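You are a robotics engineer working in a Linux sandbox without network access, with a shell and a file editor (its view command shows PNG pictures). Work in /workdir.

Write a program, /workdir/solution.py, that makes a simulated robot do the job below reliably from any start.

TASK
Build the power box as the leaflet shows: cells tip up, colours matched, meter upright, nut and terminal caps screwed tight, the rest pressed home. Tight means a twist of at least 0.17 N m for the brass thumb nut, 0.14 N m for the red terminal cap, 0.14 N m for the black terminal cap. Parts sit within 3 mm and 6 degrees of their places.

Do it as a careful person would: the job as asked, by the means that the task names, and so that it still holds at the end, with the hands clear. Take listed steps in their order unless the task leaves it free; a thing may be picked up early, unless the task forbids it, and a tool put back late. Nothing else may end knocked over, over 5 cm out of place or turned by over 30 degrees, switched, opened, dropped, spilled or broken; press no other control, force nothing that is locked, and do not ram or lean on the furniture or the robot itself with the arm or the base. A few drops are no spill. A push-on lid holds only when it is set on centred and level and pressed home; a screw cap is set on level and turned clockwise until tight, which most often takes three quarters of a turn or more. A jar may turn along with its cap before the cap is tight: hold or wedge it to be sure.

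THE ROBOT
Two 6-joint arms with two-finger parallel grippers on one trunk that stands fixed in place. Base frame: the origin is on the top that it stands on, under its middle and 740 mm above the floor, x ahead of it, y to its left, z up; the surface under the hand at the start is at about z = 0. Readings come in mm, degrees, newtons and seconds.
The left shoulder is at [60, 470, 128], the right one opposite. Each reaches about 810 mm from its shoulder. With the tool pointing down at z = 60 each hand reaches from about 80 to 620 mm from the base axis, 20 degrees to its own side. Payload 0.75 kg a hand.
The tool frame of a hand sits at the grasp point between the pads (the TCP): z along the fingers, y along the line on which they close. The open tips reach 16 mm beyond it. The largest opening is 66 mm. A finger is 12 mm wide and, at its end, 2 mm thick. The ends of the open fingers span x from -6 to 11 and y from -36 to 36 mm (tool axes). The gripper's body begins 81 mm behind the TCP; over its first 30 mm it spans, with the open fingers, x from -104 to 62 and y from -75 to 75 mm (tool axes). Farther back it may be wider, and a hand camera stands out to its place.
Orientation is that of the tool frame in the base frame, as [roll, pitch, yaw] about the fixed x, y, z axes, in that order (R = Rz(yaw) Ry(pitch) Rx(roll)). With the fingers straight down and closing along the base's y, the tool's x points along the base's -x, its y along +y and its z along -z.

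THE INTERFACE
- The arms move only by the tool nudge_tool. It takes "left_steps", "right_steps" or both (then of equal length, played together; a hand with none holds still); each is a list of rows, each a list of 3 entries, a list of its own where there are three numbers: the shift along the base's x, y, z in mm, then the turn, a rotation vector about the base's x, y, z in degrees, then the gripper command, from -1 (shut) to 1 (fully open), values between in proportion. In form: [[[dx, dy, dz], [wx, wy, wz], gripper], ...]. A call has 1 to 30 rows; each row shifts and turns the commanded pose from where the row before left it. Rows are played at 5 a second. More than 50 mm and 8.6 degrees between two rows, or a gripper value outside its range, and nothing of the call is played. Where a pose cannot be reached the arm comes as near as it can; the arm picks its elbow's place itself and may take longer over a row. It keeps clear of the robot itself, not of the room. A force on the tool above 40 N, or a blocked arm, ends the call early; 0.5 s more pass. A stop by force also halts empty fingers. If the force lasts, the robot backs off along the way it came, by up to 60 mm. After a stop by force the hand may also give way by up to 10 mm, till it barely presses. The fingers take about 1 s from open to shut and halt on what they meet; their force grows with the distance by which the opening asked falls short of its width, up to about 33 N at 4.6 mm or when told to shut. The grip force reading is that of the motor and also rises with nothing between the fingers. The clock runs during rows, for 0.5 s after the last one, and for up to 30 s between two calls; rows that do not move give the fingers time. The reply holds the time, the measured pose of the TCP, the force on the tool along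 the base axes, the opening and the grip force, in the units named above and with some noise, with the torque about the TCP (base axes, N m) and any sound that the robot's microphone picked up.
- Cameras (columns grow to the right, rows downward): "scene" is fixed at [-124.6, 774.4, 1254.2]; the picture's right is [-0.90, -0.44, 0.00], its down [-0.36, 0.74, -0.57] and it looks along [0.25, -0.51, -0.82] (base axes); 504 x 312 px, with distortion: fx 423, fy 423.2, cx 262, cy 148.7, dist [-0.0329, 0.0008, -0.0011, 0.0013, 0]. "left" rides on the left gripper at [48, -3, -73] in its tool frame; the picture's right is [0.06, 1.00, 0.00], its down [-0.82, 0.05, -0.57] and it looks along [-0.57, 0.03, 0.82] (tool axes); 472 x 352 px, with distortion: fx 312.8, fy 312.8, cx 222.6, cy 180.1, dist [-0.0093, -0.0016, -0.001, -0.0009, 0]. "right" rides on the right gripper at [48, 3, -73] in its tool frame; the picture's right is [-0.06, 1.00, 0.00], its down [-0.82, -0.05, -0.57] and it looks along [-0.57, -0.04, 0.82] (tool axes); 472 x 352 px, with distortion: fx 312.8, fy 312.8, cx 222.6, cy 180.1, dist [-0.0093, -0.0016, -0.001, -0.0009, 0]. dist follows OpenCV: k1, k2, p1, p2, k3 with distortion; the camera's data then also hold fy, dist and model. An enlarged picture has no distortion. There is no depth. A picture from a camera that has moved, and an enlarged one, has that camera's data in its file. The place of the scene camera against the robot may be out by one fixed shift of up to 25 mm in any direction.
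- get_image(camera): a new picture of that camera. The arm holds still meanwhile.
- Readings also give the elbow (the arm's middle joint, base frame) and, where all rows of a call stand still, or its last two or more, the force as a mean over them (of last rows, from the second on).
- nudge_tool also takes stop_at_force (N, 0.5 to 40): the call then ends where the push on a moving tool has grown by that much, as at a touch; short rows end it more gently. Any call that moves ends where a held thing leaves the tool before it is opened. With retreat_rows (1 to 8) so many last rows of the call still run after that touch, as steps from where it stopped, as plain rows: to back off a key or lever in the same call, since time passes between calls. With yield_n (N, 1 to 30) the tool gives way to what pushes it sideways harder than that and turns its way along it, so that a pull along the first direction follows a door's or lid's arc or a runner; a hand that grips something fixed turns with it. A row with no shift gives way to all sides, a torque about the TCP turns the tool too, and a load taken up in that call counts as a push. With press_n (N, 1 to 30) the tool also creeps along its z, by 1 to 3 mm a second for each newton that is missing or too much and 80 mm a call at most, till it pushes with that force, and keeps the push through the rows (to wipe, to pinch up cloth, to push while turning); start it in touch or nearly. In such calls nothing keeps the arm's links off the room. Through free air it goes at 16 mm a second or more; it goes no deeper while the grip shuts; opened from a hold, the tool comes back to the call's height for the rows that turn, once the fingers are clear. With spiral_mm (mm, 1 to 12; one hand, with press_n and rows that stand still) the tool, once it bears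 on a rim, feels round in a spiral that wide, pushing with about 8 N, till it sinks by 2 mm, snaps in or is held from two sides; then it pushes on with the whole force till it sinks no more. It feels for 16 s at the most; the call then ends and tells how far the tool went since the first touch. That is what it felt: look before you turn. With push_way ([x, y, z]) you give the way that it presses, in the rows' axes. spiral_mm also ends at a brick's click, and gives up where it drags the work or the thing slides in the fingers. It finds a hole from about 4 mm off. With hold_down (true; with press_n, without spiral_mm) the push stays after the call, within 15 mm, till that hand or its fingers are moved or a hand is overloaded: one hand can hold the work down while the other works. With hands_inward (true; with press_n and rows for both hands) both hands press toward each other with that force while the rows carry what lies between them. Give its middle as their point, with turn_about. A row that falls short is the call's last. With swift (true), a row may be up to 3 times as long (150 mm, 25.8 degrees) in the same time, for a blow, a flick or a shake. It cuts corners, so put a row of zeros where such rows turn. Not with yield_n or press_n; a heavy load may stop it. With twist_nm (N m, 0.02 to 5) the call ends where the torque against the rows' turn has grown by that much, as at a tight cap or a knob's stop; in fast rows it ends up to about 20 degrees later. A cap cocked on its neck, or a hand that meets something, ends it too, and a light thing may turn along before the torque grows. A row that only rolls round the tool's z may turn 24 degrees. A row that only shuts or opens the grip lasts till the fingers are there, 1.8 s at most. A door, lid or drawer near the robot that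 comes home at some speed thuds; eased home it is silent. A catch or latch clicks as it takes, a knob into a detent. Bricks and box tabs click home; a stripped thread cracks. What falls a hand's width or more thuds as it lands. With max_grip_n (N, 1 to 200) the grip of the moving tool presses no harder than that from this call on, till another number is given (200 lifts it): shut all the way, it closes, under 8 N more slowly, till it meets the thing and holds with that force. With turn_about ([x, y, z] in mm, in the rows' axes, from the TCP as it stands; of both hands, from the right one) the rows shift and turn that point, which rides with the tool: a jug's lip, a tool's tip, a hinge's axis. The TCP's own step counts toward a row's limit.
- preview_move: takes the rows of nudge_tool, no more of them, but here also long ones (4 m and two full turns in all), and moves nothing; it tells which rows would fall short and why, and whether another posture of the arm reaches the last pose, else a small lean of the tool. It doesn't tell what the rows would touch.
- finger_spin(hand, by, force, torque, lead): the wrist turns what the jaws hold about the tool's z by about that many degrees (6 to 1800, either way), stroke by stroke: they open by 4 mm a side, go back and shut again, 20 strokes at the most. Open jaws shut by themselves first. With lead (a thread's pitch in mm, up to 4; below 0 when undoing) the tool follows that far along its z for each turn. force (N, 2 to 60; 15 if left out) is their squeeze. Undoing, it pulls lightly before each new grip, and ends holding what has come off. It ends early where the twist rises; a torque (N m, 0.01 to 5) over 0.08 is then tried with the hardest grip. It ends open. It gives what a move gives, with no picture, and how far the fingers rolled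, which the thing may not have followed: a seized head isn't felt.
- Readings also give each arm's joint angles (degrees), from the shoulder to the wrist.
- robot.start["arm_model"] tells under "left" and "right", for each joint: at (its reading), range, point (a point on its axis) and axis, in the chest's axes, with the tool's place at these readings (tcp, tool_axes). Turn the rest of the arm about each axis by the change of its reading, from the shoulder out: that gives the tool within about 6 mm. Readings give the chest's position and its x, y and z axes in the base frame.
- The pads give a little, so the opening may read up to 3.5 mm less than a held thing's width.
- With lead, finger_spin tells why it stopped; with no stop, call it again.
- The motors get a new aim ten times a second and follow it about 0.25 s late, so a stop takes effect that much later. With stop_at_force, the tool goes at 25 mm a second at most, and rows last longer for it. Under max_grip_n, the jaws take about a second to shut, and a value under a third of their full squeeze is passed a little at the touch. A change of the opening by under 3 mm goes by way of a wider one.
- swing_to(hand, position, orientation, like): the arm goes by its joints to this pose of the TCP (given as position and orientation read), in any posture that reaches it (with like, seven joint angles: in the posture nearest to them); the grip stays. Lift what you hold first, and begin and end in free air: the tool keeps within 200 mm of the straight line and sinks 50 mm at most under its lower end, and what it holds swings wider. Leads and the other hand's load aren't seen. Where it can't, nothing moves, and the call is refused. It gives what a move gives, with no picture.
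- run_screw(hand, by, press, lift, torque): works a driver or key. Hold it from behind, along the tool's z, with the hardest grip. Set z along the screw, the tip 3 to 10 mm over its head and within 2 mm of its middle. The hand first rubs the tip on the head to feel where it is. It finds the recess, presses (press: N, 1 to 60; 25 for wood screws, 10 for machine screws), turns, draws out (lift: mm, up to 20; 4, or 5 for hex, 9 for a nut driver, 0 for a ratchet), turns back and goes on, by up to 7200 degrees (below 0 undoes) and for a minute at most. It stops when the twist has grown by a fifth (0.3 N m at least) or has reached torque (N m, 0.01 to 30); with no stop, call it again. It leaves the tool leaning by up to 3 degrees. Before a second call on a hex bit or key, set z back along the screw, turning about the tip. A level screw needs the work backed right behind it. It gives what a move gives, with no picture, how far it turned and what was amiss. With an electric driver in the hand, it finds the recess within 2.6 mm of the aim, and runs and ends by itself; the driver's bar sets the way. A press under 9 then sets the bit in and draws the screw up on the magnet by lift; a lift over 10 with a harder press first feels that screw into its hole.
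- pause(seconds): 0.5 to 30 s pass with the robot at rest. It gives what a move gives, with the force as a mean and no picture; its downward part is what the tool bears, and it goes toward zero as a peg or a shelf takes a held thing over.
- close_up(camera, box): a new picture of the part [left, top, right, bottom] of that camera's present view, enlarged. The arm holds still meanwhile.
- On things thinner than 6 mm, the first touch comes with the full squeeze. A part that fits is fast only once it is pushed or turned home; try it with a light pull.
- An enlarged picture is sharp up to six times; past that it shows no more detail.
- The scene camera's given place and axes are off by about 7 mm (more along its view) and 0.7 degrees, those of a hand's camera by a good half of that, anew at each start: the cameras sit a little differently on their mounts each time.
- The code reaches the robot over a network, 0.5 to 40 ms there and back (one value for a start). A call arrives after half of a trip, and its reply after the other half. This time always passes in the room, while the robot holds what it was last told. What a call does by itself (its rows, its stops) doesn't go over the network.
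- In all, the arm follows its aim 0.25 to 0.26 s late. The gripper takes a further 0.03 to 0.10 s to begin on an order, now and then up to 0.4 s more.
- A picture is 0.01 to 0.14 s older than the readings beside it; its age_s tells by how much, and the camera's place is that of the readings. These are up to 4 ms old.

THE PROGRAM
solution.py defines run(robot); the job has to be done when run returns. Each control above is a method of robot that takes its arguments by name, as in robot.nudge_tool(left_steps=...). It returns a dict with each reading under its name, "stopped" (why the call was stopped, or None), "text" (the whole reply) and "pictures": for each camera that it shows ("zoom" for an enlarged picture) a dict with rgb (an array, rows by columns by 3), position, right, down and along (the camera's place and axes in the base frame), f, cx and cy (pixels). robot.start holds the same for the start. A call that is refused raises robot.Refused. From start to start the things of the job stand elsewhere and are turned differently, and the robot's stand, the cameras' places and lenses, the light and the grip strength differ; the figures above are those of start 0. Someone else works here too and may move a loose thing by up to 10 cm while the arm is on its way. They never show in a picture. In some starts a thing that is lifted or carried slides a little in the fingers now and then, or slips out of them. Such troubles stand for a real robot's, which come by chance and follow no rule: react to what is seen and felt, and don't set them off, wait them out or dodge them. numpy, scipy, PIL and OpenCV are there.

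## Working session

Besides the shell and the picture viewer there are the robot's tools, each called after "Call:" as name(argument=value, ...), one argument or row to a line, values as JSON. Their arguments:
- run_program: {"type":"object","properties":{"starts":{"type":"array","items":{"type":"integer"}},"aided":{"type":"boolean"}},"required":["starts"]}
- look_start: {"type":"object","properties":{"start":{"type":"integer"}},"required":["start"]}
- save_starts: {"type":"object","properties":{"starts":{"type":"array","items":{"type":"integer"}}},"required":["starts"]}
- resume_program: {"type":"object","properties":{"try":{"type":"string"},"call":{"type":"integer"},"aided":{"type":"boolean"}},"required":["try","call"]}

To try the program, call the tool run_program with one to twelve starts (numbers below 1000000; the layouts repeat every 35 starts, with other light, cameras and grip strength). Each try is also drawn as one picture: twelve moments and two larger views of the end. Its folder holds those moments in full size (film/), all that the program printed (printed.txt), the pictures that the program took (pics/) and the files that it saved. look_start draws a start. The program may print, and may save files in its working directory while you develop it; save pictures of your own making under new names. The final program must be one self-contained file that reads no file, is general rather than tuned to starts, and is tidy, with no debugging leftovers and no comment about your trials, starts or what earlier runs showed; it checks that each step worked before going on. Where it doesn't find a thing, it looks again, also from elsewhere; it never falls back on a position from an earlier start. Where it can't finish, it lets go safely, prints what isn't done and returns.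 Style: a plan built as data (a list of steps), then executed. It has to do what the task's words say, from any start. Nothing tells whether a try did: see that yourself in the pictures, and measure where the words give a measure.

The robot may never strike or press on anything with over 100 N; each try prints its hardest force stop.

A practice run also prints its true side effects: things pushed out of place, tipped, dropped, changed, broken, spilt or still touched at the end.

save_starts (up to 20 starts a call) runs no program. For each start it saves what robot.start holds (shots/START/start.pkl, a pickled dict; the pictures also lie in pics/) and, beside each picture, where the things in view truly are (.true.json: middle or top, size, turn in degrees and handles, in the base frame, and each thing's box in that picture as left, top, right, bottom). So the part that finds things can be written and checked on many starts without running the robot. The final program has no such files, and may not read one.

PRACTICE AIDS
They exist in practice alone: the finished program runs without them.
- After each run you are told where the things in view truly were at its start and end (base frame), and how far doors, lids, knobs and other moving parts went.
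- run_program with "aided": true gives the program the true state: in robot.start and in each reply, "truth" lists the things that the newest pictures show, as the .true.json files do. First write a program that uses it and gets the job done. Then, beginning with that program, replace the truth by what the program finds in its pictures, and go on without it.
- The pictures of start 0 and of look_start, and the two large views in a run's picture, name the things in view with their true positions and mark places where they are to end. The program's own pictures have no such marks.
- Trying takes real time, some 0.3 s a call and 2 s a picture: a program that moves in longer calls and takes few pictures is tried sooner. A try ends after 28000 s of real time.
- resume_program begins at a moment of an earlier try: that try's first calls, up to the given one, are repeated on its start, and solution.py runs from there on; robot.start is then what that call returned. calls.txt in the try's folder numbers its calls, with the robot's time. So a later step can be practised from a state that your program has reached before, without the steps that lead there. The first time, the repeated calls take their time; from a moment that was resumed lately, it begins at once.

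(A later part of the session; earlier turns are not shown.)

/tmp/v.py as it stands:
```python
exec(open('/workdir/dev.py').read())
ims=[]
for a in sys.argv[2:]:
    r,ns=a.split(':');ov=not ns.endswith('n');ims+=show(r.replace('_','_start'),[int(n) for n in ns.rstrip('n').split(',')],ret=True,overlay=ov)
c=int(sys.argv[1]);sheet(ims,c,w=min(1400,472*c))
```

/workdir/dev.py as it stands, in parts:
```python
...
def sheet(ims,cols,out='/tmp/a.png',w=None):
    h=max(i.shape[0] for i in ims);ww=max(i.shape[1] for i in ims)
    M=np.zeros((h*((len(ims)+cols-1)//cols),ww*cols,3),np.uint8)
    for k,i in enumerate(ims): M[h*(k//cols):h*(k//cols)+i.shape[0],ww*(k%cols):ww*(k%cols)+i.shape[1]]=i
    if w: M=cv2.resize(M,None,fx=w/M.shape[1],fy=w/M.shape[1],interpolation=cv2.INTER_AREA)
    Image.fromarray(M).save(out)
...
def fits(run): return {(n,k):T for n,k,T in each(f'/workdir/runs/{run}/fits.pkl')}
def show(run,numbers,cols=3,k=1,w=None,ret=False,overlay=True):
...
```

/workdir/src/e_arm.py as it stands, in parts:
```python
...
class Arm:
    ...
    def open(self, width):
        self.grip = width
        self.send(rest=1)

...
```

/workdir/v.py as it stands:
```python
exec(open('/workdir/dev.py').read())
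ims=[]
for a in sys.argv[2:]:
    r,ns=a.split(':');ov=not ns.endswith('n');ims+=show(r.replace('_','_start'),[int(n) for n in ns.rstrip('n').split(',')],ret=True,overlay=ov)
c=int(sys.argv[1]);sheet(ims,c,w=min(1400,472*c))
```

```bash
cd /workdir && Q=1 X='TRUTH|sink|travel|sight|gauge' W=110 ./rng 026_6 947 1124 | awk '{printf "%s; ", $0} /SUNK/{print ""}' | cut -c1-330; grep -E 'TRUTH knob' runs/026_start6/log.txt | cut -c1-75 | sed -E 's/ +/ /g; s/ [0-9.]+ TRUTH knob//' | tr '\n' ';'; echo; grep -E '(locate|STUDY) (black cap|charger|meter|blue fuse|cell)' runs/026_start{2,5,7,9,10}/log.txt -A1 | grep -B1 TROUBLE | grep -v -e TROUBLE -e '^--' | sed -E 's/ +/ /g;s/runs.026_start//;s/.log.txt//' | cut -c1-170
```

```text
947 ===== 15 knob; 947 route knob 36 [('right', '[149.9 -241.8 21.8 | -179.5 8.6 -100.4]', '[347.3 -46.6 138.4 | 179.6 9.2 -120.2; 949 locate knob view 380 0.56 1.0 known 0.74 best knob 0.62 [1.02 2.71 0.35 0.13 0.47 7. ] [150.9 -240.0 0.4 |; 955 between view 381 0.57 1.0 [-0.39 -1.45 1.54 -0.85 1.01 -2.55]; 956 gripped 20.8 of 
981 over [0.7 -1.4 26.0 | -0.1 -0.5 -0.2] [ 0.42 -0.24] 11.9; 983 SUNK knob 1 -1.05 [0.6 -1.0 13.0 | -1.0 -1.5 -0.3]; 
994 over [-0.6 -0.2 19.7 | -0.1 -0.8 0.2] [0.41 0.27] 11.9; 996 SUNK knob 2 -2.76 [-1.8 0.2 14.8 | -0.4 -1.1 0.1]; 
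1007 over [-0.2 -0.4 21.5 | -0.0 -1.0 0.1] [0.36 0.17] 12.38; 1009 SUNK knob 3 -2.54 [-0.9 -0.3 14.5 | -0.7 -1.7 0.2]; 
1020 over [-0.4 -0.3 21.3 | -0.6 -2.1 -0.1] [0.6 0.18] 12.38; 1022 SUNK knob 4 -2.51 [-1.2 -0.8 14.5 | -1.2 -2.5 -0.1]; 
1033 over [-0.5 0.5 19.4 | -0.3 -2.4 -0.2] [0.6 0.18] 12.38; 1035 SUNK knob 5 -2.74 [-1.1 1.1 14.7 | -0.6 -2.7 -0.3]; 
1046 over [-0.5 -0.6 21.5 | -0.7 -2.6 -0.1] [0.6 0.18] 12.38; 1048 SUNK knob 6 -2.03 [0.5 -0.8 14.0 | -1.5 -3.6 -0.1]; 
1060 over [0.3 0.4 21.5 | -1.1 -3.4 -0.1] [0.33 0.44] 12.38; 1062 SUNK knob 7 -1.48 [0.4 -0.4 13.5 | -1.8 -4.2 -0.0]; 
1073 over [0.9 -0.4 19.8 | -1.3 -4.0 -0.2] [ 1.84 -0.31] 12.38; 1075 SUNK knob 8 -1.29 [0.7 -1.0 13.3 | -1.9 -4.7 -0.2]; 
1086 over [1.5 0.3 22.2 | -1.2 -4.4 -0.1] [1.59 0.19] 12.38; 1088 SUNK knob 9 -0.83 [1.6 -0.9 12.8 | -2.0 -5.4 0.0]; 
1100 over [0.5 0.8 21.2 | -0.9 -4.7 0.0] [0.32 0.7 ] 12.38; 1102 SUNK knob 10 -3.33 [0.3 1.3 15.3 | -1.2 -5.3 0.0]; 
1114 over [0.2 0.3 22.7 | -1.5 -4.7 -0.2] [1.48 0.35] 12.78; 1116 SUNK knob 11 -0.6 [1.5 -0.6 12.6 | -2.7 -6.3 -0.1]; 
1117 > r{2} [347.41 -44.54 139.43] F [ 5.2 8.1 11.2] M [-0.39, -0.05, 0.0] w 20.8 33.1 heard: snap; 1117 pushed 4.0 [2.3 -1.2 3.2 | -0.3 -1.2 0.1] 3.8; 1120 entered [1.8 -1.5 2.9 | -0.6 -2.0 -0.0] ['snap']; 1124 INSPECT knob view 412 0.42 209 [0.6 -0.6 1.5 | -2.2 -3.6 -3.4]; 1124 ===== 16 outlet; 1124 route outlet 61 [('right', 

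2:1898 2223.8 locate charger view 906 0.28 0.87 known 0.63 best charger 0.34 [ -1.72 -11.36 -0.54 0.67 -0.01 3.8 ] [155.7 230.8 32.8 | 90.7 -0.0 3.8]
2:2448 2990.4 locate meter view 1121 0.0 1.0 known 0.76 best meter 0.06 [ 0.83 3.8 -0.03 0.08 0.03 -5.69] [234.9 -335.3 -0.0 | -1.8 -1.2 -1.2]
5: 999 1072.1 locate charger view 368 0.31 0.97 known 0.65 best charger 0.37 [ 1.18 -1.52 -1.97 0.94 0.45 -5.86] [90.1 146.7 31.5 | 91.0 -0.0 24.1]
5:1420 1655.0 STUDY black cap view 499 0.31 0.02 known 1.0 best black cap 0.14 [ -0.31 0.25 0.34 1.18 0.66 -14.44] [303.6 -7.1 118.5 | -0.3 1.1 -100.7]
5:2043 2436.0 STUDY black cap view 1004 0.2 0.4 known 0.46 best black cap 0.14 [ -1.06 -0.3 -6.22 -13.63 7.67 5.19] [270.9 253.6 -0.8 | -14.8 8.5 4.7]
7: 458 413.8 STUDY cell view 213 0.0 1.0 known 0.82 best cell 0.0 [-1.32 1.07 0.01 0.01 -0.03 -0. ] [111.0 107.1 0.0 | 0.0 -0.0 -60.0]
7:1145 1085.9 locate blue fuse view 386 0.0 0.89 known 0.71 best blue fuse 0.06 [-11.85 2.15 -0. 0.01 0.05 4.39] [161.3 13.2 -0.6 | 0.7 -0.8 -9.6]
9:1806 1701.1 STUDY black cap view 954 0.45 1.0 known 0.5 best black cap 0.45 [ 1.68 -0.23 -0.13 0.1 -0.1 15.36] [137.4 -119.8 -0.1 | 0.2 1.2 16.6]
9:2057 1921.6 STUDY black cap view 1159 0.42 1.0 known 0.47 best black cap 0.46 [ -1.85 -0.48 -3.17 -102.86 -27.25 91.32] [137.5 -119.3 -0.4 | -0.6 -0.4 -14.2]
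9:2310 2137.6 STUDY black cap view 1365 0.23 0.43 known 0.46 best charger 0.25 [-17.17 -17.18 0.04 1.77 2.4 89.64] [310.7 242.2 5.0 | 0.8 1.3 91.3]
10:1226 1307.8 locate black cap view 400 0.0 1.0 known 0.63 best black cap 0.06 [ 8.32 13.22 -0.01 -0. 0.03 0.1 ] [296.1 -374.4 -1.0 | -1.2 -0.8 -178.8]
```

```bash
cd /workdir && ./py v.py 4 026_11:468,469 026_6:381,385,407 026_2:906 026_5:368 026_9:954,955,956 026_7:213 026_4:379
```

```text
(no output)
```

View /tmp/a.png

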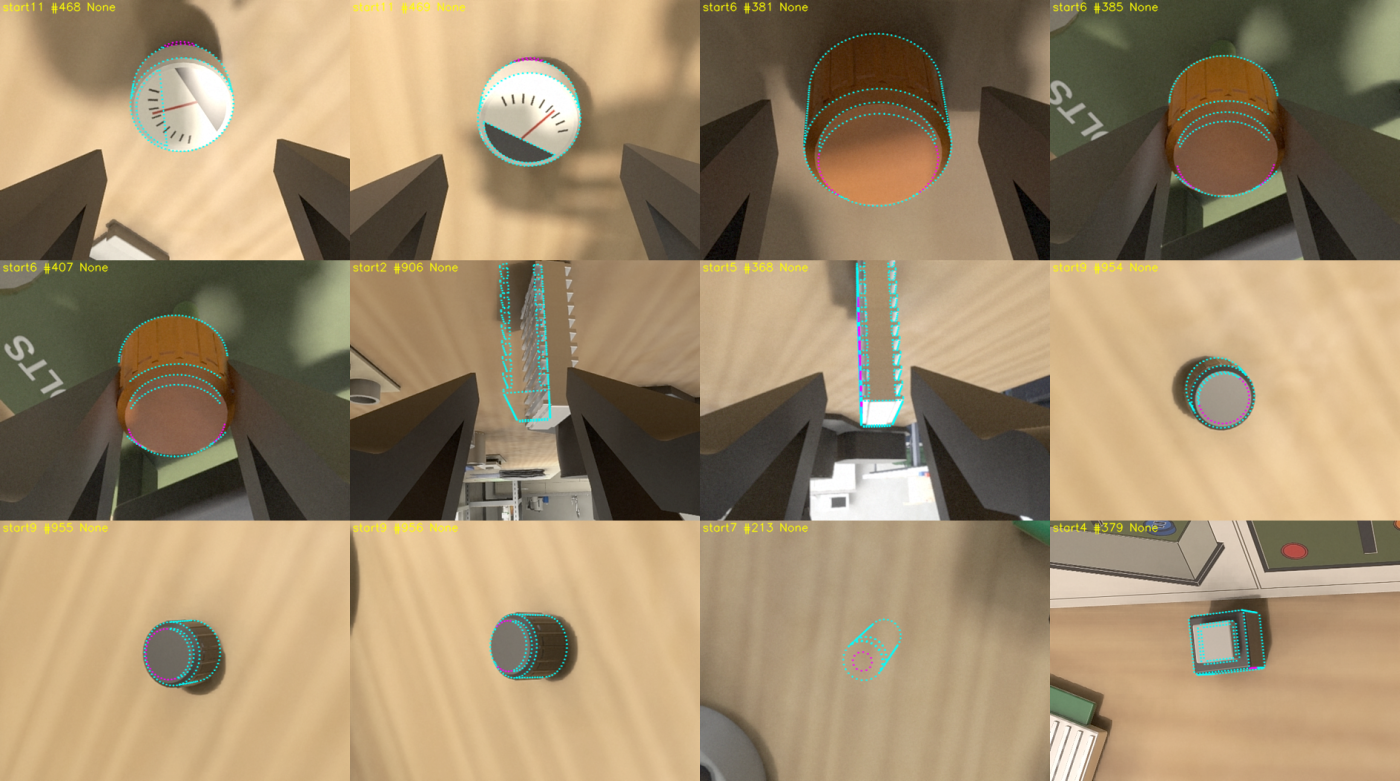

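```bash
cd /workdir && cat src/b_shape.py | sed -n '1,130p' | sed -n '/^def box/,/^class Shape/p;/def edges/,$p'; sed -n '/^def outline_of/,/^class Outline/p' src/d_vision.py; grep -h -E 'between view' runs/026_start{0,1,7}/log.txt | awk '{print $5}' | tr '\n' ' ' | tail -c 600; grep -h -i -o -E '"name": "(switch knob|brass thumb nut)"[^}]*' shots/*/pics/*.true.json | sort | uniq | awk -F'"size' '{print $1 $2}' | sed -n '1p;$p' | cut -c1-300
```

```text
def box(x, y, length, width, z0=0, z1=0, colour=None, bevel=0.0, holes=()):
    return Prism(False, x, y, length / 2, width / 2, z0, z1, colour, bevel, holes)


def disc(x, y, diameter, z0=0, z1=0, colour=None, bevel=0.0, holes=()):
    return Prism(True, x, y, diameter / 2, diameter / 2, z0, z1, colour, bevel, holes)


class Shape:
    def edges(self, eye, spacing):
        """Edge points as seen from the eye: place just outside, place on the bevel, direction."""
        rows = self.creases(spacing)
        sharp, way, n1, n2, bevel = rows[:, :3], rows[:, 3:6], rows[:, 6:9], rows[:, 9:12], rows[:, 12:]
        front1, front2 = np.sum((eye - sharp) * n1, 1) > 0, np.sum((eye - sharp) * n2, 1) > 0
        out = unit(np.cross(way, eye - sharp))
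        out *= np.sign(np.sum(out * (n1 + n2), 1))[:, None]
        out = np.where((front1 & front2)[:, None], unit(n1 + n2), out)
        seen = front1 | front2
        found = [((sharp + 0.02 * (n1 + n2))[seen], (sharp + bevel * (out - n1 - n2))[seen], way[seen])]
        for p in self.prisms:
            away = math.hypot(eye[0] - p.x, eye[1] - p.y)
            if p.round and p.z1 - p.z0 > 3 and away > p.a * 1.05:
                count = max(2, int((p.z1 - p.z0) / spacing + 0.37))
                axis = np.array([p.x, p.y, 0]) + np.linspace(p.z0, p.z1, count + 2)[1:-1, None] * EZ
                for side in (1, -1):
                    turn = heading(eye - axis[0]) + side * math.degrees(math.acos(p.a / away))
                    out = rz(turn)[:, 0]
                    found.append((axis + out * (p.a + 0.02), axis + out * p.a, np.tile(EZ, (count, 1))))
        return [np.concatenate(column) for column in zip(*found)]


def outline_of(view, shape, T, others=(), ground=WOOD, pitch=7.0):
    """The edges of a body that the view should show, about pitch pixels apart."""
    if shape is Jaws:
        return Outline(view, *Jaws(view.opening).rims(), T)
    eye, bodies = view.camera[:3, 3], [(shape, T), *others]
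    spacing = 1.5 ** round(math.log(max(pitch / view.scale(apply(T, shape.middle)), 0.7), 1.5))
    outside, points, ways = shape.edges(apply(inv(T), eye), spacing)
    rays = apply(T, outside) - eye
    across = np.cross(unit(rays), ways @ T[:3, :3].T)
    keep = view.shows(view.project(rays + eye)) & (norm(across) > 0.2)
    keep[keep] = (1 - render(bodies, eye, rays[keep])[0]) * norm(rays[keep]) < 0.3
    points, ways, rays, across = points[keep], ways[keep], rays[keep], unit(across[keep])
    far = norm(rays)
    aside = across * np.maximum(0.1, 0.6 * far / view.f)[:, None]
    depth, colour, _ = render(bodies, eye, np.concatenate([rays - aside, rays + aside]))
    if ground is not None:
        colour[np.isinf(depth)] = ground
    step = np.diff(tone(colour).reshape(2, len(rays), 3), axis=0)[0]
    solid = (depth.reshape(2, len(rays)) - 1) * far < 1 + 6 * norm(aside)
    keep = solid.any(0) & ~((norm(step) < 0.05) & solid.all(0))
    return Outline(view, points[keep], ways[keep], step[keep], T)


class Outline:
128 139 188 199 228 239 253 264 274 282 285 307 318 329 340 351 354 368 371 385 388 400 408 419 430 441 464 103 117 128 139 150 187 209 220 230 249 252 263 274 285 296 310 313 325 334 349 360 374 403 149 160 171 174 226 263 277 313 316 330 341 357 376 396 407 418 421 432 443 446 458 466 477 488 502 526 "name": "brass thumb nut", "centre": [116.0, -40.0, 8.0], ": [25.0, 25.0, 15.0], "yaw": 170.0, "tilt": 0, "foot_top_z": [0.0, 15.0]
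"name": "switch knob", "centre": [307.0, -121.0, 9.0], ": [22.0, 22.0, 18.0], "yaw": 23.0, "tilt": 0, "foot_top_z": [0.0, 18.0], "box": [243, 19, 269, 46]
```

```bash
cd /workdir && cat > /tmp/t.py <<'EOF'
exec(open('/workdir/dev.py').read())
ims=[]
for s in (0,1,7):
    run=f'026_start{s}';F=fits(run);ns=[int(n) for n in re.findall(r'between view (\d+)',open(f'runs/{run}/log.txt').read())]
    for k in ('knob','red cap','nut'):
        n=[n for n in ns if (n,k) in F][0];ims+=show(run,[n],ret=True,overlay=s==0)
sheet(ims,3)
EOF
./py /tmp/t.py
```

```text
(no output)
```

View /tmp/a.png

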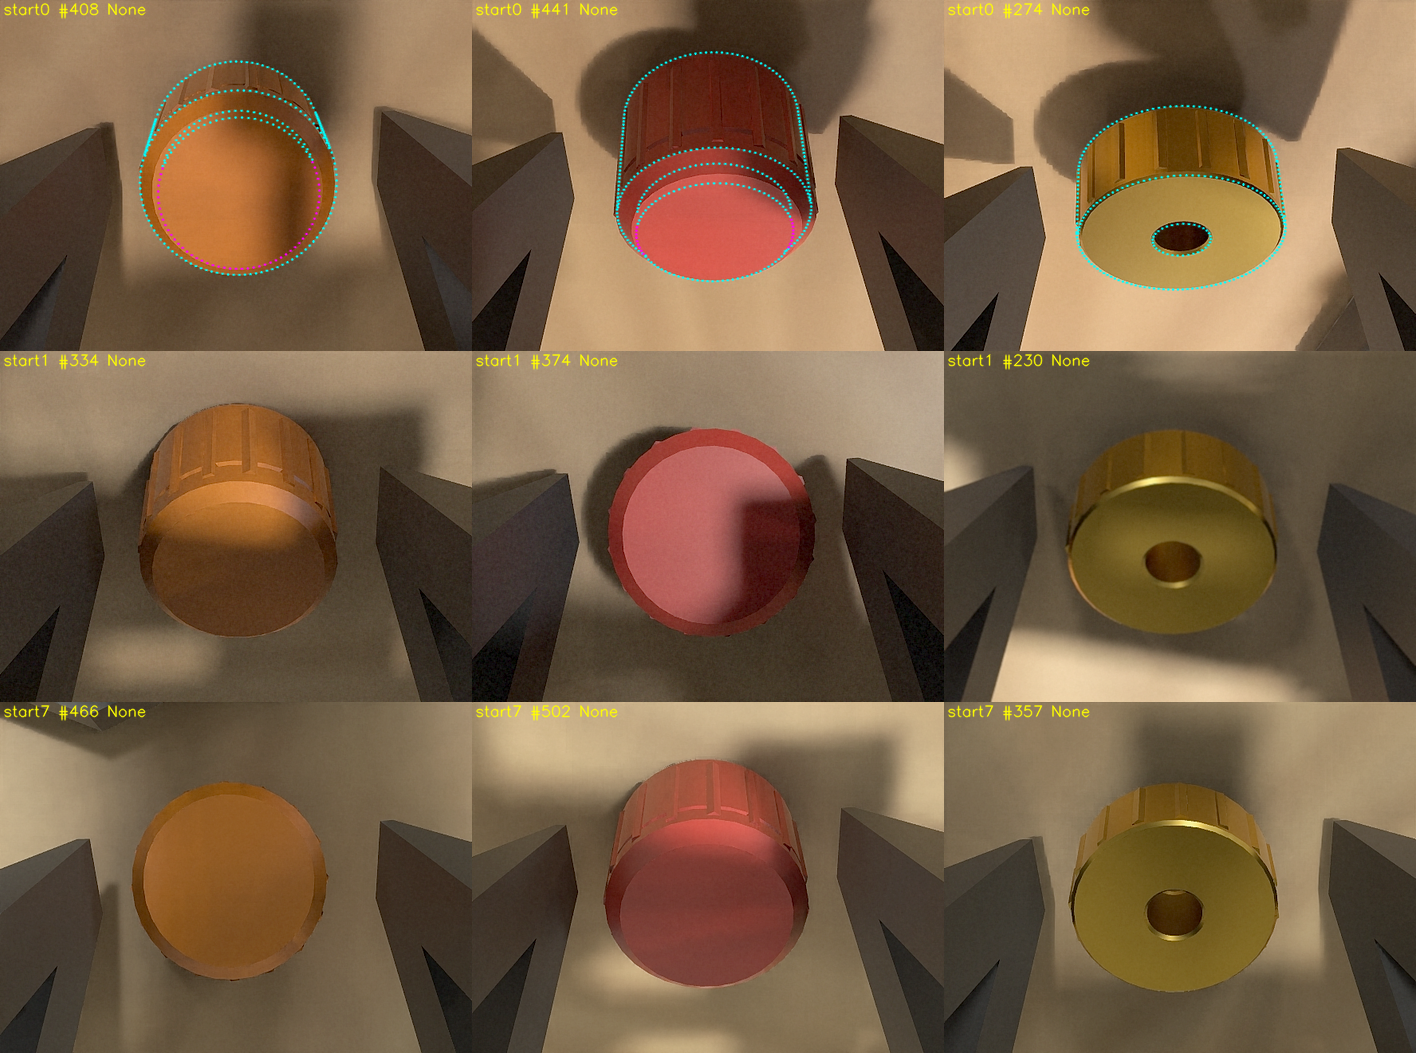

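```bash
cd /workdir && ls && wc -l src/* && cat build.sh && cat src/head.py 2>/dev/null; cat src/a_geom.py src/b_shape.py
```

```text
__pycache__
bak
base.pkl
build.sh
cal11.pkl
cal11.py
calib.py
clut.py
clut2.py
det.py
det2.py
detrep.py
detshow.py
dev.py
dims.py
ent.py
fake.py
fric.py
kin.pkl
lg
maps.py
mont.py
names.py
near.py
pics
plot.py
pushes
py
rng
routes.py
runs
scr.py
sg.py
sg2.py
shots
solution.py
src
st
start0
stats.py
stitch.py
sub.py
taps
tr.py
trk.py
trk2.py
v.py
   142 src/a_geom.py
   130 src/b_shape.py
    58 src/c_jaws.py
    53 src/c_parts.py
   306 src/d_vision.py
   278 src/e_arm.py
    59 src/f_calib.py
    94 src/g_kinds.py
   129 src/h_bench.py
    14 src/head.py
   123 src/i_route.py
   201 src/j_find.py
   263 src/k_scout.py
    37 src/kin0.py
   489 src/l_skills.py
    20 src/m_plan.py
   128 src/old_geom.py
    22 src/x_debug.py
    54 src/x_simple.py
    78 src/x_truth.py
  2678 total
#!/bin/bash
# dev build: build.sh tail.py
cd /workdir; cat src/head.py src/x_debug.py src/[a-m]_*.py src/x_truth.py $1 > solution.py; python3 -m py_compile solution.py
import copy
import functools
import itertools
import math
import re
from collections import Counter, namedtuple

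import cv2
import numpy as np
from scipy import ndimage
from scipy.optimize import least_squares
from scipy.spatial import cKDTree
from scipy.spatial.transform import Rotation

# ---------------------------------------------------------------- geometry (mm, degrees)

EX, EY, EZ = np.eye(3)


def rx(a):
    c, s = math.cos(math.radians(a)), math.sin(math.radians(a))
    return np.array([[1, 0, 0], [0, c, -s], [0, s, c]])


def ry(a):
    c, s = math.cos(math.radians(a)), math.sin(math.radians(a))
    return np.array([[c, 0, s], [0, 1, 0], [-s, 0, c]])


def rz(a):
    c, s = math.cos(math.radians(a)), math.sin(math.radians(a))
    return np.array([[c, -s, 0], [s, c, 0], [0, 0, 1]])


def rot(vector):
    return cv2.Rodrigues(np.radians(np.asarray(vector, float)))[0]


def rotvec(R):
    return Rotation.from_matrix(R[:3, :3]).as_rotvec(degrees=True)


def pose(R=None, p=(0, 0, 0)):
    T = np.eye(4)
    if R is not None:
        T[:3, :3] = R
    T[:3, 3] = p
    return T


def nudge(change):
    """The pose given by a shift and a rotation vector."""
    return pose(rot(change[3:]), change[:3])


def shift(x=0.0, y=0.0, z=0.0):
    return pose(p=(x, y, z))


def inv(T):
    return pose(T[:3, :3].T, -T[:3, :3].T @ T[:3, 3])


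def apply(T, points):
    return np.asarray(points, float) @ T[:3, :3].T + T[:3, 3]


def norm(v):
    return np.sqrt(np.sum(np.square(v), axis=-1))


def unit(v):
    v = np.asarray(v, float)
    return v / (norm(v)[..., None] + 1e-12)


def wrap(a, period=360.0):
    return (a + period / 2) % period - period / 2


def heading(v):
    return math.degrees(math.atan2(v[1], v[0]))


def angle(a, b):
    return math.degrees(math.acos(np.clip(unit(a) @ unit(b), -1, 1)))


def swing(a, b):
    """The smallest rotation that takes direction a to direction b."""
    return rot(unit(np.cross(a, b)) * angle(a, b))


def about(R, point):
    """The motion that turns everything by R about a point."""
    return pose(R, point - R @ point)


def blend(A, B, t):
    return pose(rot(t * rotvec(B[:3, :3] @ A[:3, :3].T)) @ A[:3, :3], (1 - t) * A[:3, 3] + t * B[:3, 3])


def gap(A, B):
    """Shift and turn that lead from pose A to pose B."""
    return B[:3, 3] - A[:3, 3], rotvec(B[:3, :3] @ A[:3, :3].T)


# ---------------------------------------------------------------- arm kinematics

HANDS = ("left", "right")
SENSE = {"left": np.array([-1, 1, 1, -1, 1, -1]), "right": np.ones(6)}
SHOULDER = {"left": np.array([60.0, 470.0, 127.8]), "right": np.array([60.0, -470.0, 127.8])}
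UPPER_ARM, ELBOW_BEND, FOREARM, HAND_LENGTH = 305.7, 11.27, 300.0, 199.4
JOINT_LOW = np.array([-135, -45, 32, -150, 14, -168.0])
JOINT_HIGH = np.array([135, 64, 166, 150, 121, 168.0])
DOWN = ry(180)
HAND_BALLS = np.array([(0, 32, -12, 16), (0, -32, -12, 16), (0, 24, -69, 42), (0, -24, -69, 42), (-102, 0, -138, 27),
                       (0, 0, -180, 61)])
TRUNK_POSTS = np.array([(65, 470, 32, 118), (65, -470, 32, 118), (-24, 0, 83, 59), (-54, 0, 600, 21)])


def links(hand, q):
    """Elbow, wrist and tool pose at the given joint angles."""
    R = rz(q[0])
    elbow = SHOULDER[hand] + R @ ry(q[1] + ELBOW_BEND)[:, 2] * UPPER_ARM
    R = R @ ry(q[1] + q[2])
    wrist = elbow + R[:, 2] * FOREARM
    R = R @ rz(q[3]) @ ry(q[4]) @ rz(q[5])
    return elbow, wrist, pose(R, wrist + R[:, 2] * HAND_LENGTH)


def fk(hand, q):
    return links(hand, q)[2]


def ik(hand, T):
    """Joint angles for one tool pose or an array of them; out of reach, the elbow comes out straight."""
    w = T[..., :3, 3] - HAND_LENGTH * T[..., :3, 2] - SHOULDER[hand]
    reach = norm(w)
    inner = np.arccos(np.clip((UPPER_ARM ** 2 + reach ** 2 - FOREARM ** 2) / (2 * UPPER_ARM * reach), -1, 1))
    bend = np.arccos(np.clip((reach ** 2 - UPPER_ARM ** 2 - FOREARM ** 2) / (2 * UPPER_ARM * FOREARM), -1, 1))
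    waist, upper = np.arctan2(w[..., 1], w[..., 0]), np.arccos(w[..., 2] / reach) - inner
    c, s, cf, sf = (f(a)[..., None] for a in (waist, upper + bend) for f in (np.cos, np.sin))
    out, y = c * T[..., 0, :3] + s * T[..., 1, :3], c * T[..., 1, :3] - s * T[..., 0, :3]
    x, z = cf * out - sf * T[..., 2, :3], sf * out + cf * T[..., 2, :3]
    wrist = np.arctan2(y[..., 2], x[..., 2]), np.arccos(np.clip(z[..., 2], -1, 1)), np.arctan2(z[..., 1], -z[..., 0])
    return np.degrees(np.stack([waist, upper, bend, *wrist], -1)) + [0, -ELBOW_BEND, ELBOW_BEND, 0, 0, 0]


def trunk_room(tools):
    """How far tool poses keep from what the robot guards as its own body."""
    balls = HAND_BALLS[:, :3] @ tools[..., :3, :3].swapaxes(-1, -2) + tools[..., None, :3, 3]
    ways = np.maximum(balls[..., None, :] - TRUNK_POSTS[:, :3], [-np.inf, -np.inf, 0])
    return (norm(ways) - HAND_BALLS[:, 3:] - TRUNK_POSTS[:, 3]).min((-1, -2))


# ---------------------------------------------------------------- shapes made of upright prisms

Prism = namedtuple("Prism", "round x y a b z0 z1 colour bevel holes")


def box(x, y, length, width, z0=0, z1=0, colour=None, bevel=0.0, holes=()):
    return Prism(False, x, y, length / 2, width / 2, z0, z1, colour, bevel, holes)


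def disc(x, y, diameter, z0=0, z1=0, colour=None, bevel=0.0, holes=()):
    return Prism(True, x, y, diameter / 2, diameter / 2, z0, z1, colour, bevel, holes)


class Shape:
    """A solid that can be hit by rays, measured against points and asked for its edges."""

    def __init__(self, *prisms):
        self.prisms = prisms
        self.owners = [i for i, p in enumerate(prisms) for _ in p.holes]
        outlines = list(prisms) + [h for p in prisms for h in p.holes]
        self.round = np.array([p.round for p in outlines])
        self.plan = np.array([(p.x, p.y, p.a, p.b) for p in outlines], float)
        self.heights = np.array([(p.z0, p.z1) for p in prisms], float)
        self.colours = np.array([p.colour or (np.nan,) * 3 for p in prisms], float)
        self.low = np.min([(p.x - p.a, p.y - p.b, p.z0) for p in prisms], axis=0)
        self.high = np.max([(p.x + p.a, p.y + p.b, p.z1) for p in prisms], axis=0)
        self.middle, self.radius = (self.low + self.high) / 2, norm(self.high - self.low) / 2
        self.corners = np.array(list(itertools.product(*zip(self.low, self.high))))
        self.samples = {}

    def cast(self, eye, rays):
        """For each ray the depth of its first hit, the prism hit, and whether on a flat end."""
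        rays = np.where(np.abs(rays) < 1e-9, 1e-9, rays).T
        enter = np.empty((len(self.plan), rays.shape[1]))
        leave = np.empty_like(enter)
        x, y, a, b = (self.plan[~self.round] - [eye[0], eye[1], 0, 0]).T[:, :, None]
        tx, ty, wx, wy = x / rays[0], y / rays[1], a / np.abs(rays[0]), b / np.abs(rays[1])
        enter[~self.round], leave[~self.round] = np.maximum(tx - wx, ty - wy), np.minimum(tx + wx, ty + wy)
        x, y, a, b = (self.plan[self.round] - [eye[0], eye[1], 0, 0]).T[:, :, None]
        flat = rays[0] ** 2 + rays[1] ** 2
        t = (x * rays[0] + y * rays[1]) / flat
        w = t * t - (x * x + y * y - a * a) / flat
        w = np.where(w > 0, np.sqrt(np.abs(w)), -1.0)
        enter[self.round], leave[self.round] = t - w, t + w
        n = len(self.prisms)
        tz = (self.heights.mean(1) - eye[2])[:, None] / rays[2]
        wz = np.diff(self.heights) / 2 / np.abs(rays[2])
        near, far = np.maximum(enter[:n], tz - wz), np.minimum(leave[:n], tz + wz)
        for hole, i in enumerate(self.owners, n):
            near[i] = np.where((enter[hole] <= near[i]) & (near[i] < leave[hole]), leave[hole], near[i])
        near[(near > far) | (near < 0)] = np.inf
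        hit, each = near.argmin(0), np.arange(rays.shape[1])
        return near[hit, each], hit, near[hit, each] == (tz - wz)[hit, each]

    def distance(self, points):
        """Distance of each point from the solid, holes ignored; below 0 inside."""
        n = len(self.prisms)
        x, y, a, b = self.plan[:n].T[:, :, None]
        dx, dy = np.abs(points[:, 0] - x), np.abs(points[:, 1] - y)
        square = np.hypot(np.maximum(dx - a, 0), np.maximum(dy - b, 0)) + np.minimum(np.maximum(dx - a, dy - b), 0)
        side = np.where(self.round[:n, None], np.hypot(dx, dy) - a, square)
        up = np.abs(points[:, 2] - self.heights.mean(1)[:, None]) - np.diff(self.heights) / 2
        return (np.hypot(np.maximum(side, 0), np.maximum(up, 0)) + np.minimum(np.maximum(side, up), 0)).min(0)

    def cloud(self):
        """Points on the tops and walls, close enough together to keep a finger out."""
        points = []
        for p in (p for p in self.prisms if p.z1 - p.z0 > 0.5):
            step = 5.0 if max(p.a, p.b) < 45 else 9.0
            xs, ys = (np.linspace(-half, half, int(2 * half / step) + 2) for half in (p.a, p.b))
            top = np.array(list(itertools.product(xs, ys)))
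            rim = top[(np.abs(top) > [p.a - 0.01, p.b - 0.01]).any(1)]
            if p.round:
                rim = np.array([rz(a)[:2, 0] for a in np.linspace(0, 360, int(p.a) + 5, endpoint=False)]) * p.a
                top = np.vstack([rim, top[norm(top) < p.a - 2]])
            layers = [(top, p.z1)] + [(rim, z) for z in np.arange(p.z1 - 2 * step, p.z0 - 0.1, -2 * step)]
            points += [np.column_stack([flat + [p.x, p.y], np.full(len(flat), z)]) for flat, z in layers]
        return np.concatenate(points)

    def creases(self, spacing):
        """Points on all rims and corners: place, direction, the two face normals and the bevel."""
        if spacing not in self.samples:
            rows = []

            def line(start, way, length, n1, n2, bevel):
                count = max(2, int(length / spacing + 0.37))
                rows.extend([*(start + way * length * (i + 1) / (count + 1)), *way, *n1, *n2, bevel]
                            for i in range(count))

            for p in self.prisms:
                ends = [(p.z1, EZ)] + ([(p.z0, -EZ)] if p.z1 - p.z0 > 1.5 else [])
                for o, out in [(p, 1)] + [(h, -1) for h in p.holes]:
                    c = np.array([o.x, o.y, 0.0])
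                    if o.round:
                        count = max(10, int(2 * math.pi * o.a / spacing + 0.37))
                        for (z, up), i in itertools.product(ends, range(count)):
                            n, t, _ = rz(360 * i / count).T
                            rows.append([*(c + n * o.a + EZ * z), *t, *(n * out), *up, o.bevel])
                        continue
                    for n, t, a, b in ((EX, EY, o.a, o.b), (EY, -EX, o.b, o.a), (-EX, -EY, o.a, o.b), (-EY, EX, o.b, o.a)):
                        for z, up in ends:
                            line(c + n * a - t * b + EZ * z, t, 2 * b, n * out, up, o.bevel)
                        if p.z1 - p.z0 > 4:
                            line(c + n * a + t * b + EZ * p.z0, EZ, p.z1 - p.z0, n * out, t * out, o.bevel)
            self.samples[spacing] = np.array(rows)
        return self.samples[spacing]

    def edges(self, eye, spacing):
        """Edge points as seen from the eye: place just outside, place on the bevel, direction."""
        rows = self.creases(spacing)
        sharp, way, n1, n2, bevel = rows[:, :3], rows[:, 3:6], rows[:, 6:9], rows[:, 9:12], rows[:, 12:]
        front1, front2 = np.sum((eye - sharp) * n1, 1) > 0, np.sum((eye - sharp) * n2, 1) > 0
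        out = unit(np.cross(way, eye - sharp))
        out *= np.sign(np.sum(out * (n1 + n2), 1))[:, None]
        out = np.where((front1 & front2)[:, None], unit(n1 + n2), out)
        seen = front1 | front2
        found = [((sharp + 0.02 * (n1 + n2))[seen], (sharp + bevel * (out - n1 - n2))[seen], way[seen])]
        for p in self.prisms:
            away = math.hypot(eye[0] - p.x, eye[1] - p.y)
            if p.round and p.z1 - p.z0 > 3 and away > p.a * 1.05:
                count = max(2, int((p.z1 - p.z0) / spacing + 0.37))
                axis = np.array([p.x, p.y, 0]) + np.linspace(p.z0, p.z1, count + 2)[1:-1, None] * EZ
                for side in (1, -1):
                    turn = heading(eye - axis[0]) + side * math.degrees(math.acos(p.a / away))
                    out = rz(turn)[:, 0]
                    found.append((axis + out * (p.a + 0.02), axis + out * p.a, np.tile(EZ, (count, 1))))
        return [np.concatenate(column) for column in zip(*found)]
```

```bash
cd /workdir && cat src/c_jaws.py src/c_parts.py
```

```text
# ---------------------------------------------------------------- the gripper, in its tool frame

WIDEST, TIP = 66.0, 16.0
PAD = np.array([2.5, 0, 11])    # where the fingers press
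SIGHT = unit(PAD - [48, 0, -73])  # the way from the camera to there


class Jaws:
    """The two fingers at some opening, as their own camera sees them."""

    middle, radius = np.zeros(3), 50.0

    def __init__(self, opening):
        pad = opening / 2 - 0.1
        self.front, self.back, self.outer = np.array([[8.5, pad, TIP], [-1.5, pad, TIP], [8.5, pad + 1.6, TIP]])
        self.outer_way, self.back_way = np.array([0.189, 0.472, -1]), np.array([-0.363, 0.101, -1])

    def rims(self):
        """Points on the fingers' outline, its direction there and the step of tone across it."""
        points, ways = [], []
        for a, b, count in ((self.outer + 30 * self.outer_way, self.outer, 30), (self.outer, self.front, 2),
                            (self.front, self.back, 14), (self.back, self.back + 45 * self.back_way, 30)):
            line, way = np.linspace(a, b, count + 2)[1:-1], np.tile(unit(b - a), (count, 1))
            points += [line, line * [1, -1, 1]]
            ways += [way, way * [-1, 1, -1]]
        points = np.concatenate(points)
        return points, np.concatenate(ways), np.tile([1.0, 0.2, 0.3], (len(points), 1))

    def hulls(self):
        """The corners of each finger."""
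        corners = np.array([(x, y, TIP - depth) for depth in (0, 62)
                            for x, y in itertools.product(*zip((self.outer + depth * self.outer_way)[:2],
                                                               (self.back + depth * self.back_way)[:2]))])
        return corners, corners * [1, -1, 1]


def gripper_distance(points, opening):
    """Roughly how far points of the tool frame are from the gripper; below 0 inside."""
    def most(*values):
        return functools.reduce(np.maximum, values)

    x, y, back = points[..., 0], np.abs(points[..., 1]), TIP - points[..., 2]
    out = y - opening / 2
    finger = most(-back, back - 90, x - 9 - 0.19 * back, np.minimum(-6 - x, -2 - 0.37 * back - x) * 0.95,
                  np.abs(x) - 25, -out, (out - 2.2 - 0.48 * back) * 0.9, out - 29)
    rail = most(84 - back, back - 130, np.abs(x) - 22, y - 78)
    bracket = most(95 - back, back - 165, -106 - x, x, y - 30)
    camera = most(86 - back, back - 125, -x, x - 64, y - 25)
    wrist = most(97 - back, back - 255, np.abs(x) - 42, y - 48)
    return -most(-finger, -rail, -bracket, -camera, -wrist)


BODY_CORNERS = np.array([(x, y * side, z) for side in (-1, 1) for x, y, z in (
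    (-106, 30, -79), (-106, 30, -149), (64, 25, -70), (64, 25, -109), (22, 78, -68), (-22, 78, -68),
    (42, 48, -239), (-42, 48, -239))], float)
TIP_CORNERS = np.array([(-2.5, 0, TIP), (8.5, 0, TIP)])


# ---------------------------------------------------------------- the kit (origin of each part: middle of its underside)

WOOD, CARD, WHITE, GREY, BLACK = (165, 132, 92), (175, 165, 130), (220, 215, 200), (150, 147, 140), (38, 37, 35)
RED, BLUE, YELLOW, GREEN, OLIVE = (175, 42, 36), (45, 88, 175), (200, 165, 32), (40, 130, 75), (74, 85, 50)
ORANGE, COPPER, BRASS, SMOKE = (210, 108, 42), (130, 68, 32), (130, 98, 20), (105, 98, 78)

CELL_PLACES = [(x, y) for x in (-51, -77, -25) for y in (27, -27)]
FUSE_PLACES = {"red": (6, RED), "blue": (27, BLUE), "yellow": (48, YELLOW)}

BASE = Shape(
    box(0, 0, 210, 122, 0, 12, BLACK, 1.5), box(0, 0, 192, 102, 12, 20, GREY, 1.5),
    *[disc(x, y, 25.3, 20, 37.5, BLACK, 0, [disc(x, y, 19.2)]) for x, y in CELL_PLACES],
    *[disc(x, 0, 6, 20, top, None, 1) for x, top in ((-81, 97), (-51, 106), (-21, 97))],
    *[box(x, -27, 12, 33, 20, 32, colour, 0, [box(x, -27, 4, 25)]) for x, colour in FUSE_PLACES.values()],
    *[box(x, 26, 25, 25, 20, 32, BLACK, 0, [box(x, 26, 17, 17)]) for x in (11, 44)],
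    box(80, 0, 13, 59, 20, 32, BLACK, 0, [box(80, 0, 5, 51)]))
HOOD = Shape(
    box(0, 0, 200, 110, 0, 100, SMOKE, 0, [box(0, 0, 194, 104)]),
    box(0, 0, 200, 110, 100, 104, OLIVE, 0, [disc(74, y, 29.3) for y in (-28, 28)]),
    disc(36, 0, 6, 104, 116, None, 0.8), disc(-70, -30, 22, 104, 107, RED, 0.3), disc(-70, 30, 22, 104, 107, BLACK, 0.3),
    *[disc(-70, y, 6, 107, 119, BRASS, 1) for y in (-30, 30)],
    box(0, 0, 12, 80, 123, 136, BLACK, 2), *[box(0, y, 10, 10, 104, 123, BLACK, 1) for y in (-35, 35)])
TRAY = Shape(
    box(0, 0, 194, 184, 0, 5, CARD),
    *[disc(x, y, 25.3, 5, 22.5, GREY, 0, [disc(x, y, 20)]) for x in (-23, -73) for y in (-20, 25, 70)],
    *[box(56, y, 33, 12.5, 5, 17, GREY, 0, [box(56, y, 25, 4)]) for y in (-4.5, 32.5, 69.5)],
    box(48.5, -64, 59, 13.5, 5, 17, GREY, 0, [box(48.5, -64, 51, 5)]))
CELL = Shape(disc(0, 0, 18, 0, 54, GREEN), disc(0, 0, 18, 54, 63, WHITE), disc(0, 0, 18, 63, 64, GREEN, 0.8),
             disc(0, 0, 8.6, 64, 65, None))
PLATE = Shape(box(0, 0, 80, 60, 0, 8, ORANGE, 0.3, [disc(x, 0, 7.4) for x in (-30, 0, 30)]),
              *[box(0, y, 68.5, 8.2, 8, 8.1, COPPER) for y in (-22, 22)])
NUT = Shape(disc(0, 0, 25, 5, 15, BRASS, 0.5, [disc(0, 0, 7)]), disc(0, 0, 14, 0, 5, BRASS, 0, [disc(0, 0, 7)]))
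WIDER_NUT = Shape(disc(0, 0, 29.6, 5, 16, BRASS, 0, [disc(0, 0, 8.8)]), disc(0, 0, 16, 0, 5, BRASS))
RELAY = Shape(box(0, 0, 25, 25, 10, 36, BLACK, 1.6), box(0, 0, 16, 16, 0, 10, None, 0.5),
              box(0, 0, 16.8, 16.8, 36, 36.1, WHITE, 0, [box(0, 0, 14.2, 14.2)]))
CHARGER = Shape(box(0, 0, 16, 66, 12, 13.5, GREY), box(0, 0, 10, 64, 13.5, 55, GREY), box(0, 0, 4, 50, 0, 12, GREEN, 0.3),
                *[box(0, 6.27 * i, 16, 1.9, 13.5, 55, GREY) for i in range(-5, 6)])
KNOB = Shape(disc(0, 0, 22, 0, 15.3, ORANGE, 0.3), disc(0, 0, 17.5, 15.3, 18, ORANGE))
METER = Shape(disc(0, 0, 36, 13.5, 26, WHITE, 1.2), disc(0, 0, 28, 0, 13.5, None, 0.5),
              disc(0, 0, 31.8, 26, 26.1, BLACK, 0, [box(0, 8.5, 40, 30)]))
OUTLET = Shape(disc(0, 0, 36, 13.5, 26, BLUE, 1.2), disc(0, 0, 28, 0, 13.5, None, 0.5),
               *[box(0, y, 14.6, 5.9, 26, 26.1, WHITE) for y in (-4.7, 4.7)],
               *[box(0, y, 12.6, 3.8, 26.1, 26.2, BLACK) for y in (-4.7, 4.7)])


def fuse_shape(colour):
    return Shape(box(0, 0, 9, 29, 12, 33, colour, 1), box(0, 0, 3, 24, 0, 12, None))


def cap_shape(colour):
    return Shape(disc(0, 0, 24, 0, 17, colour, 0.3), disc(0, 0, 19, 17, 20, colour))
```

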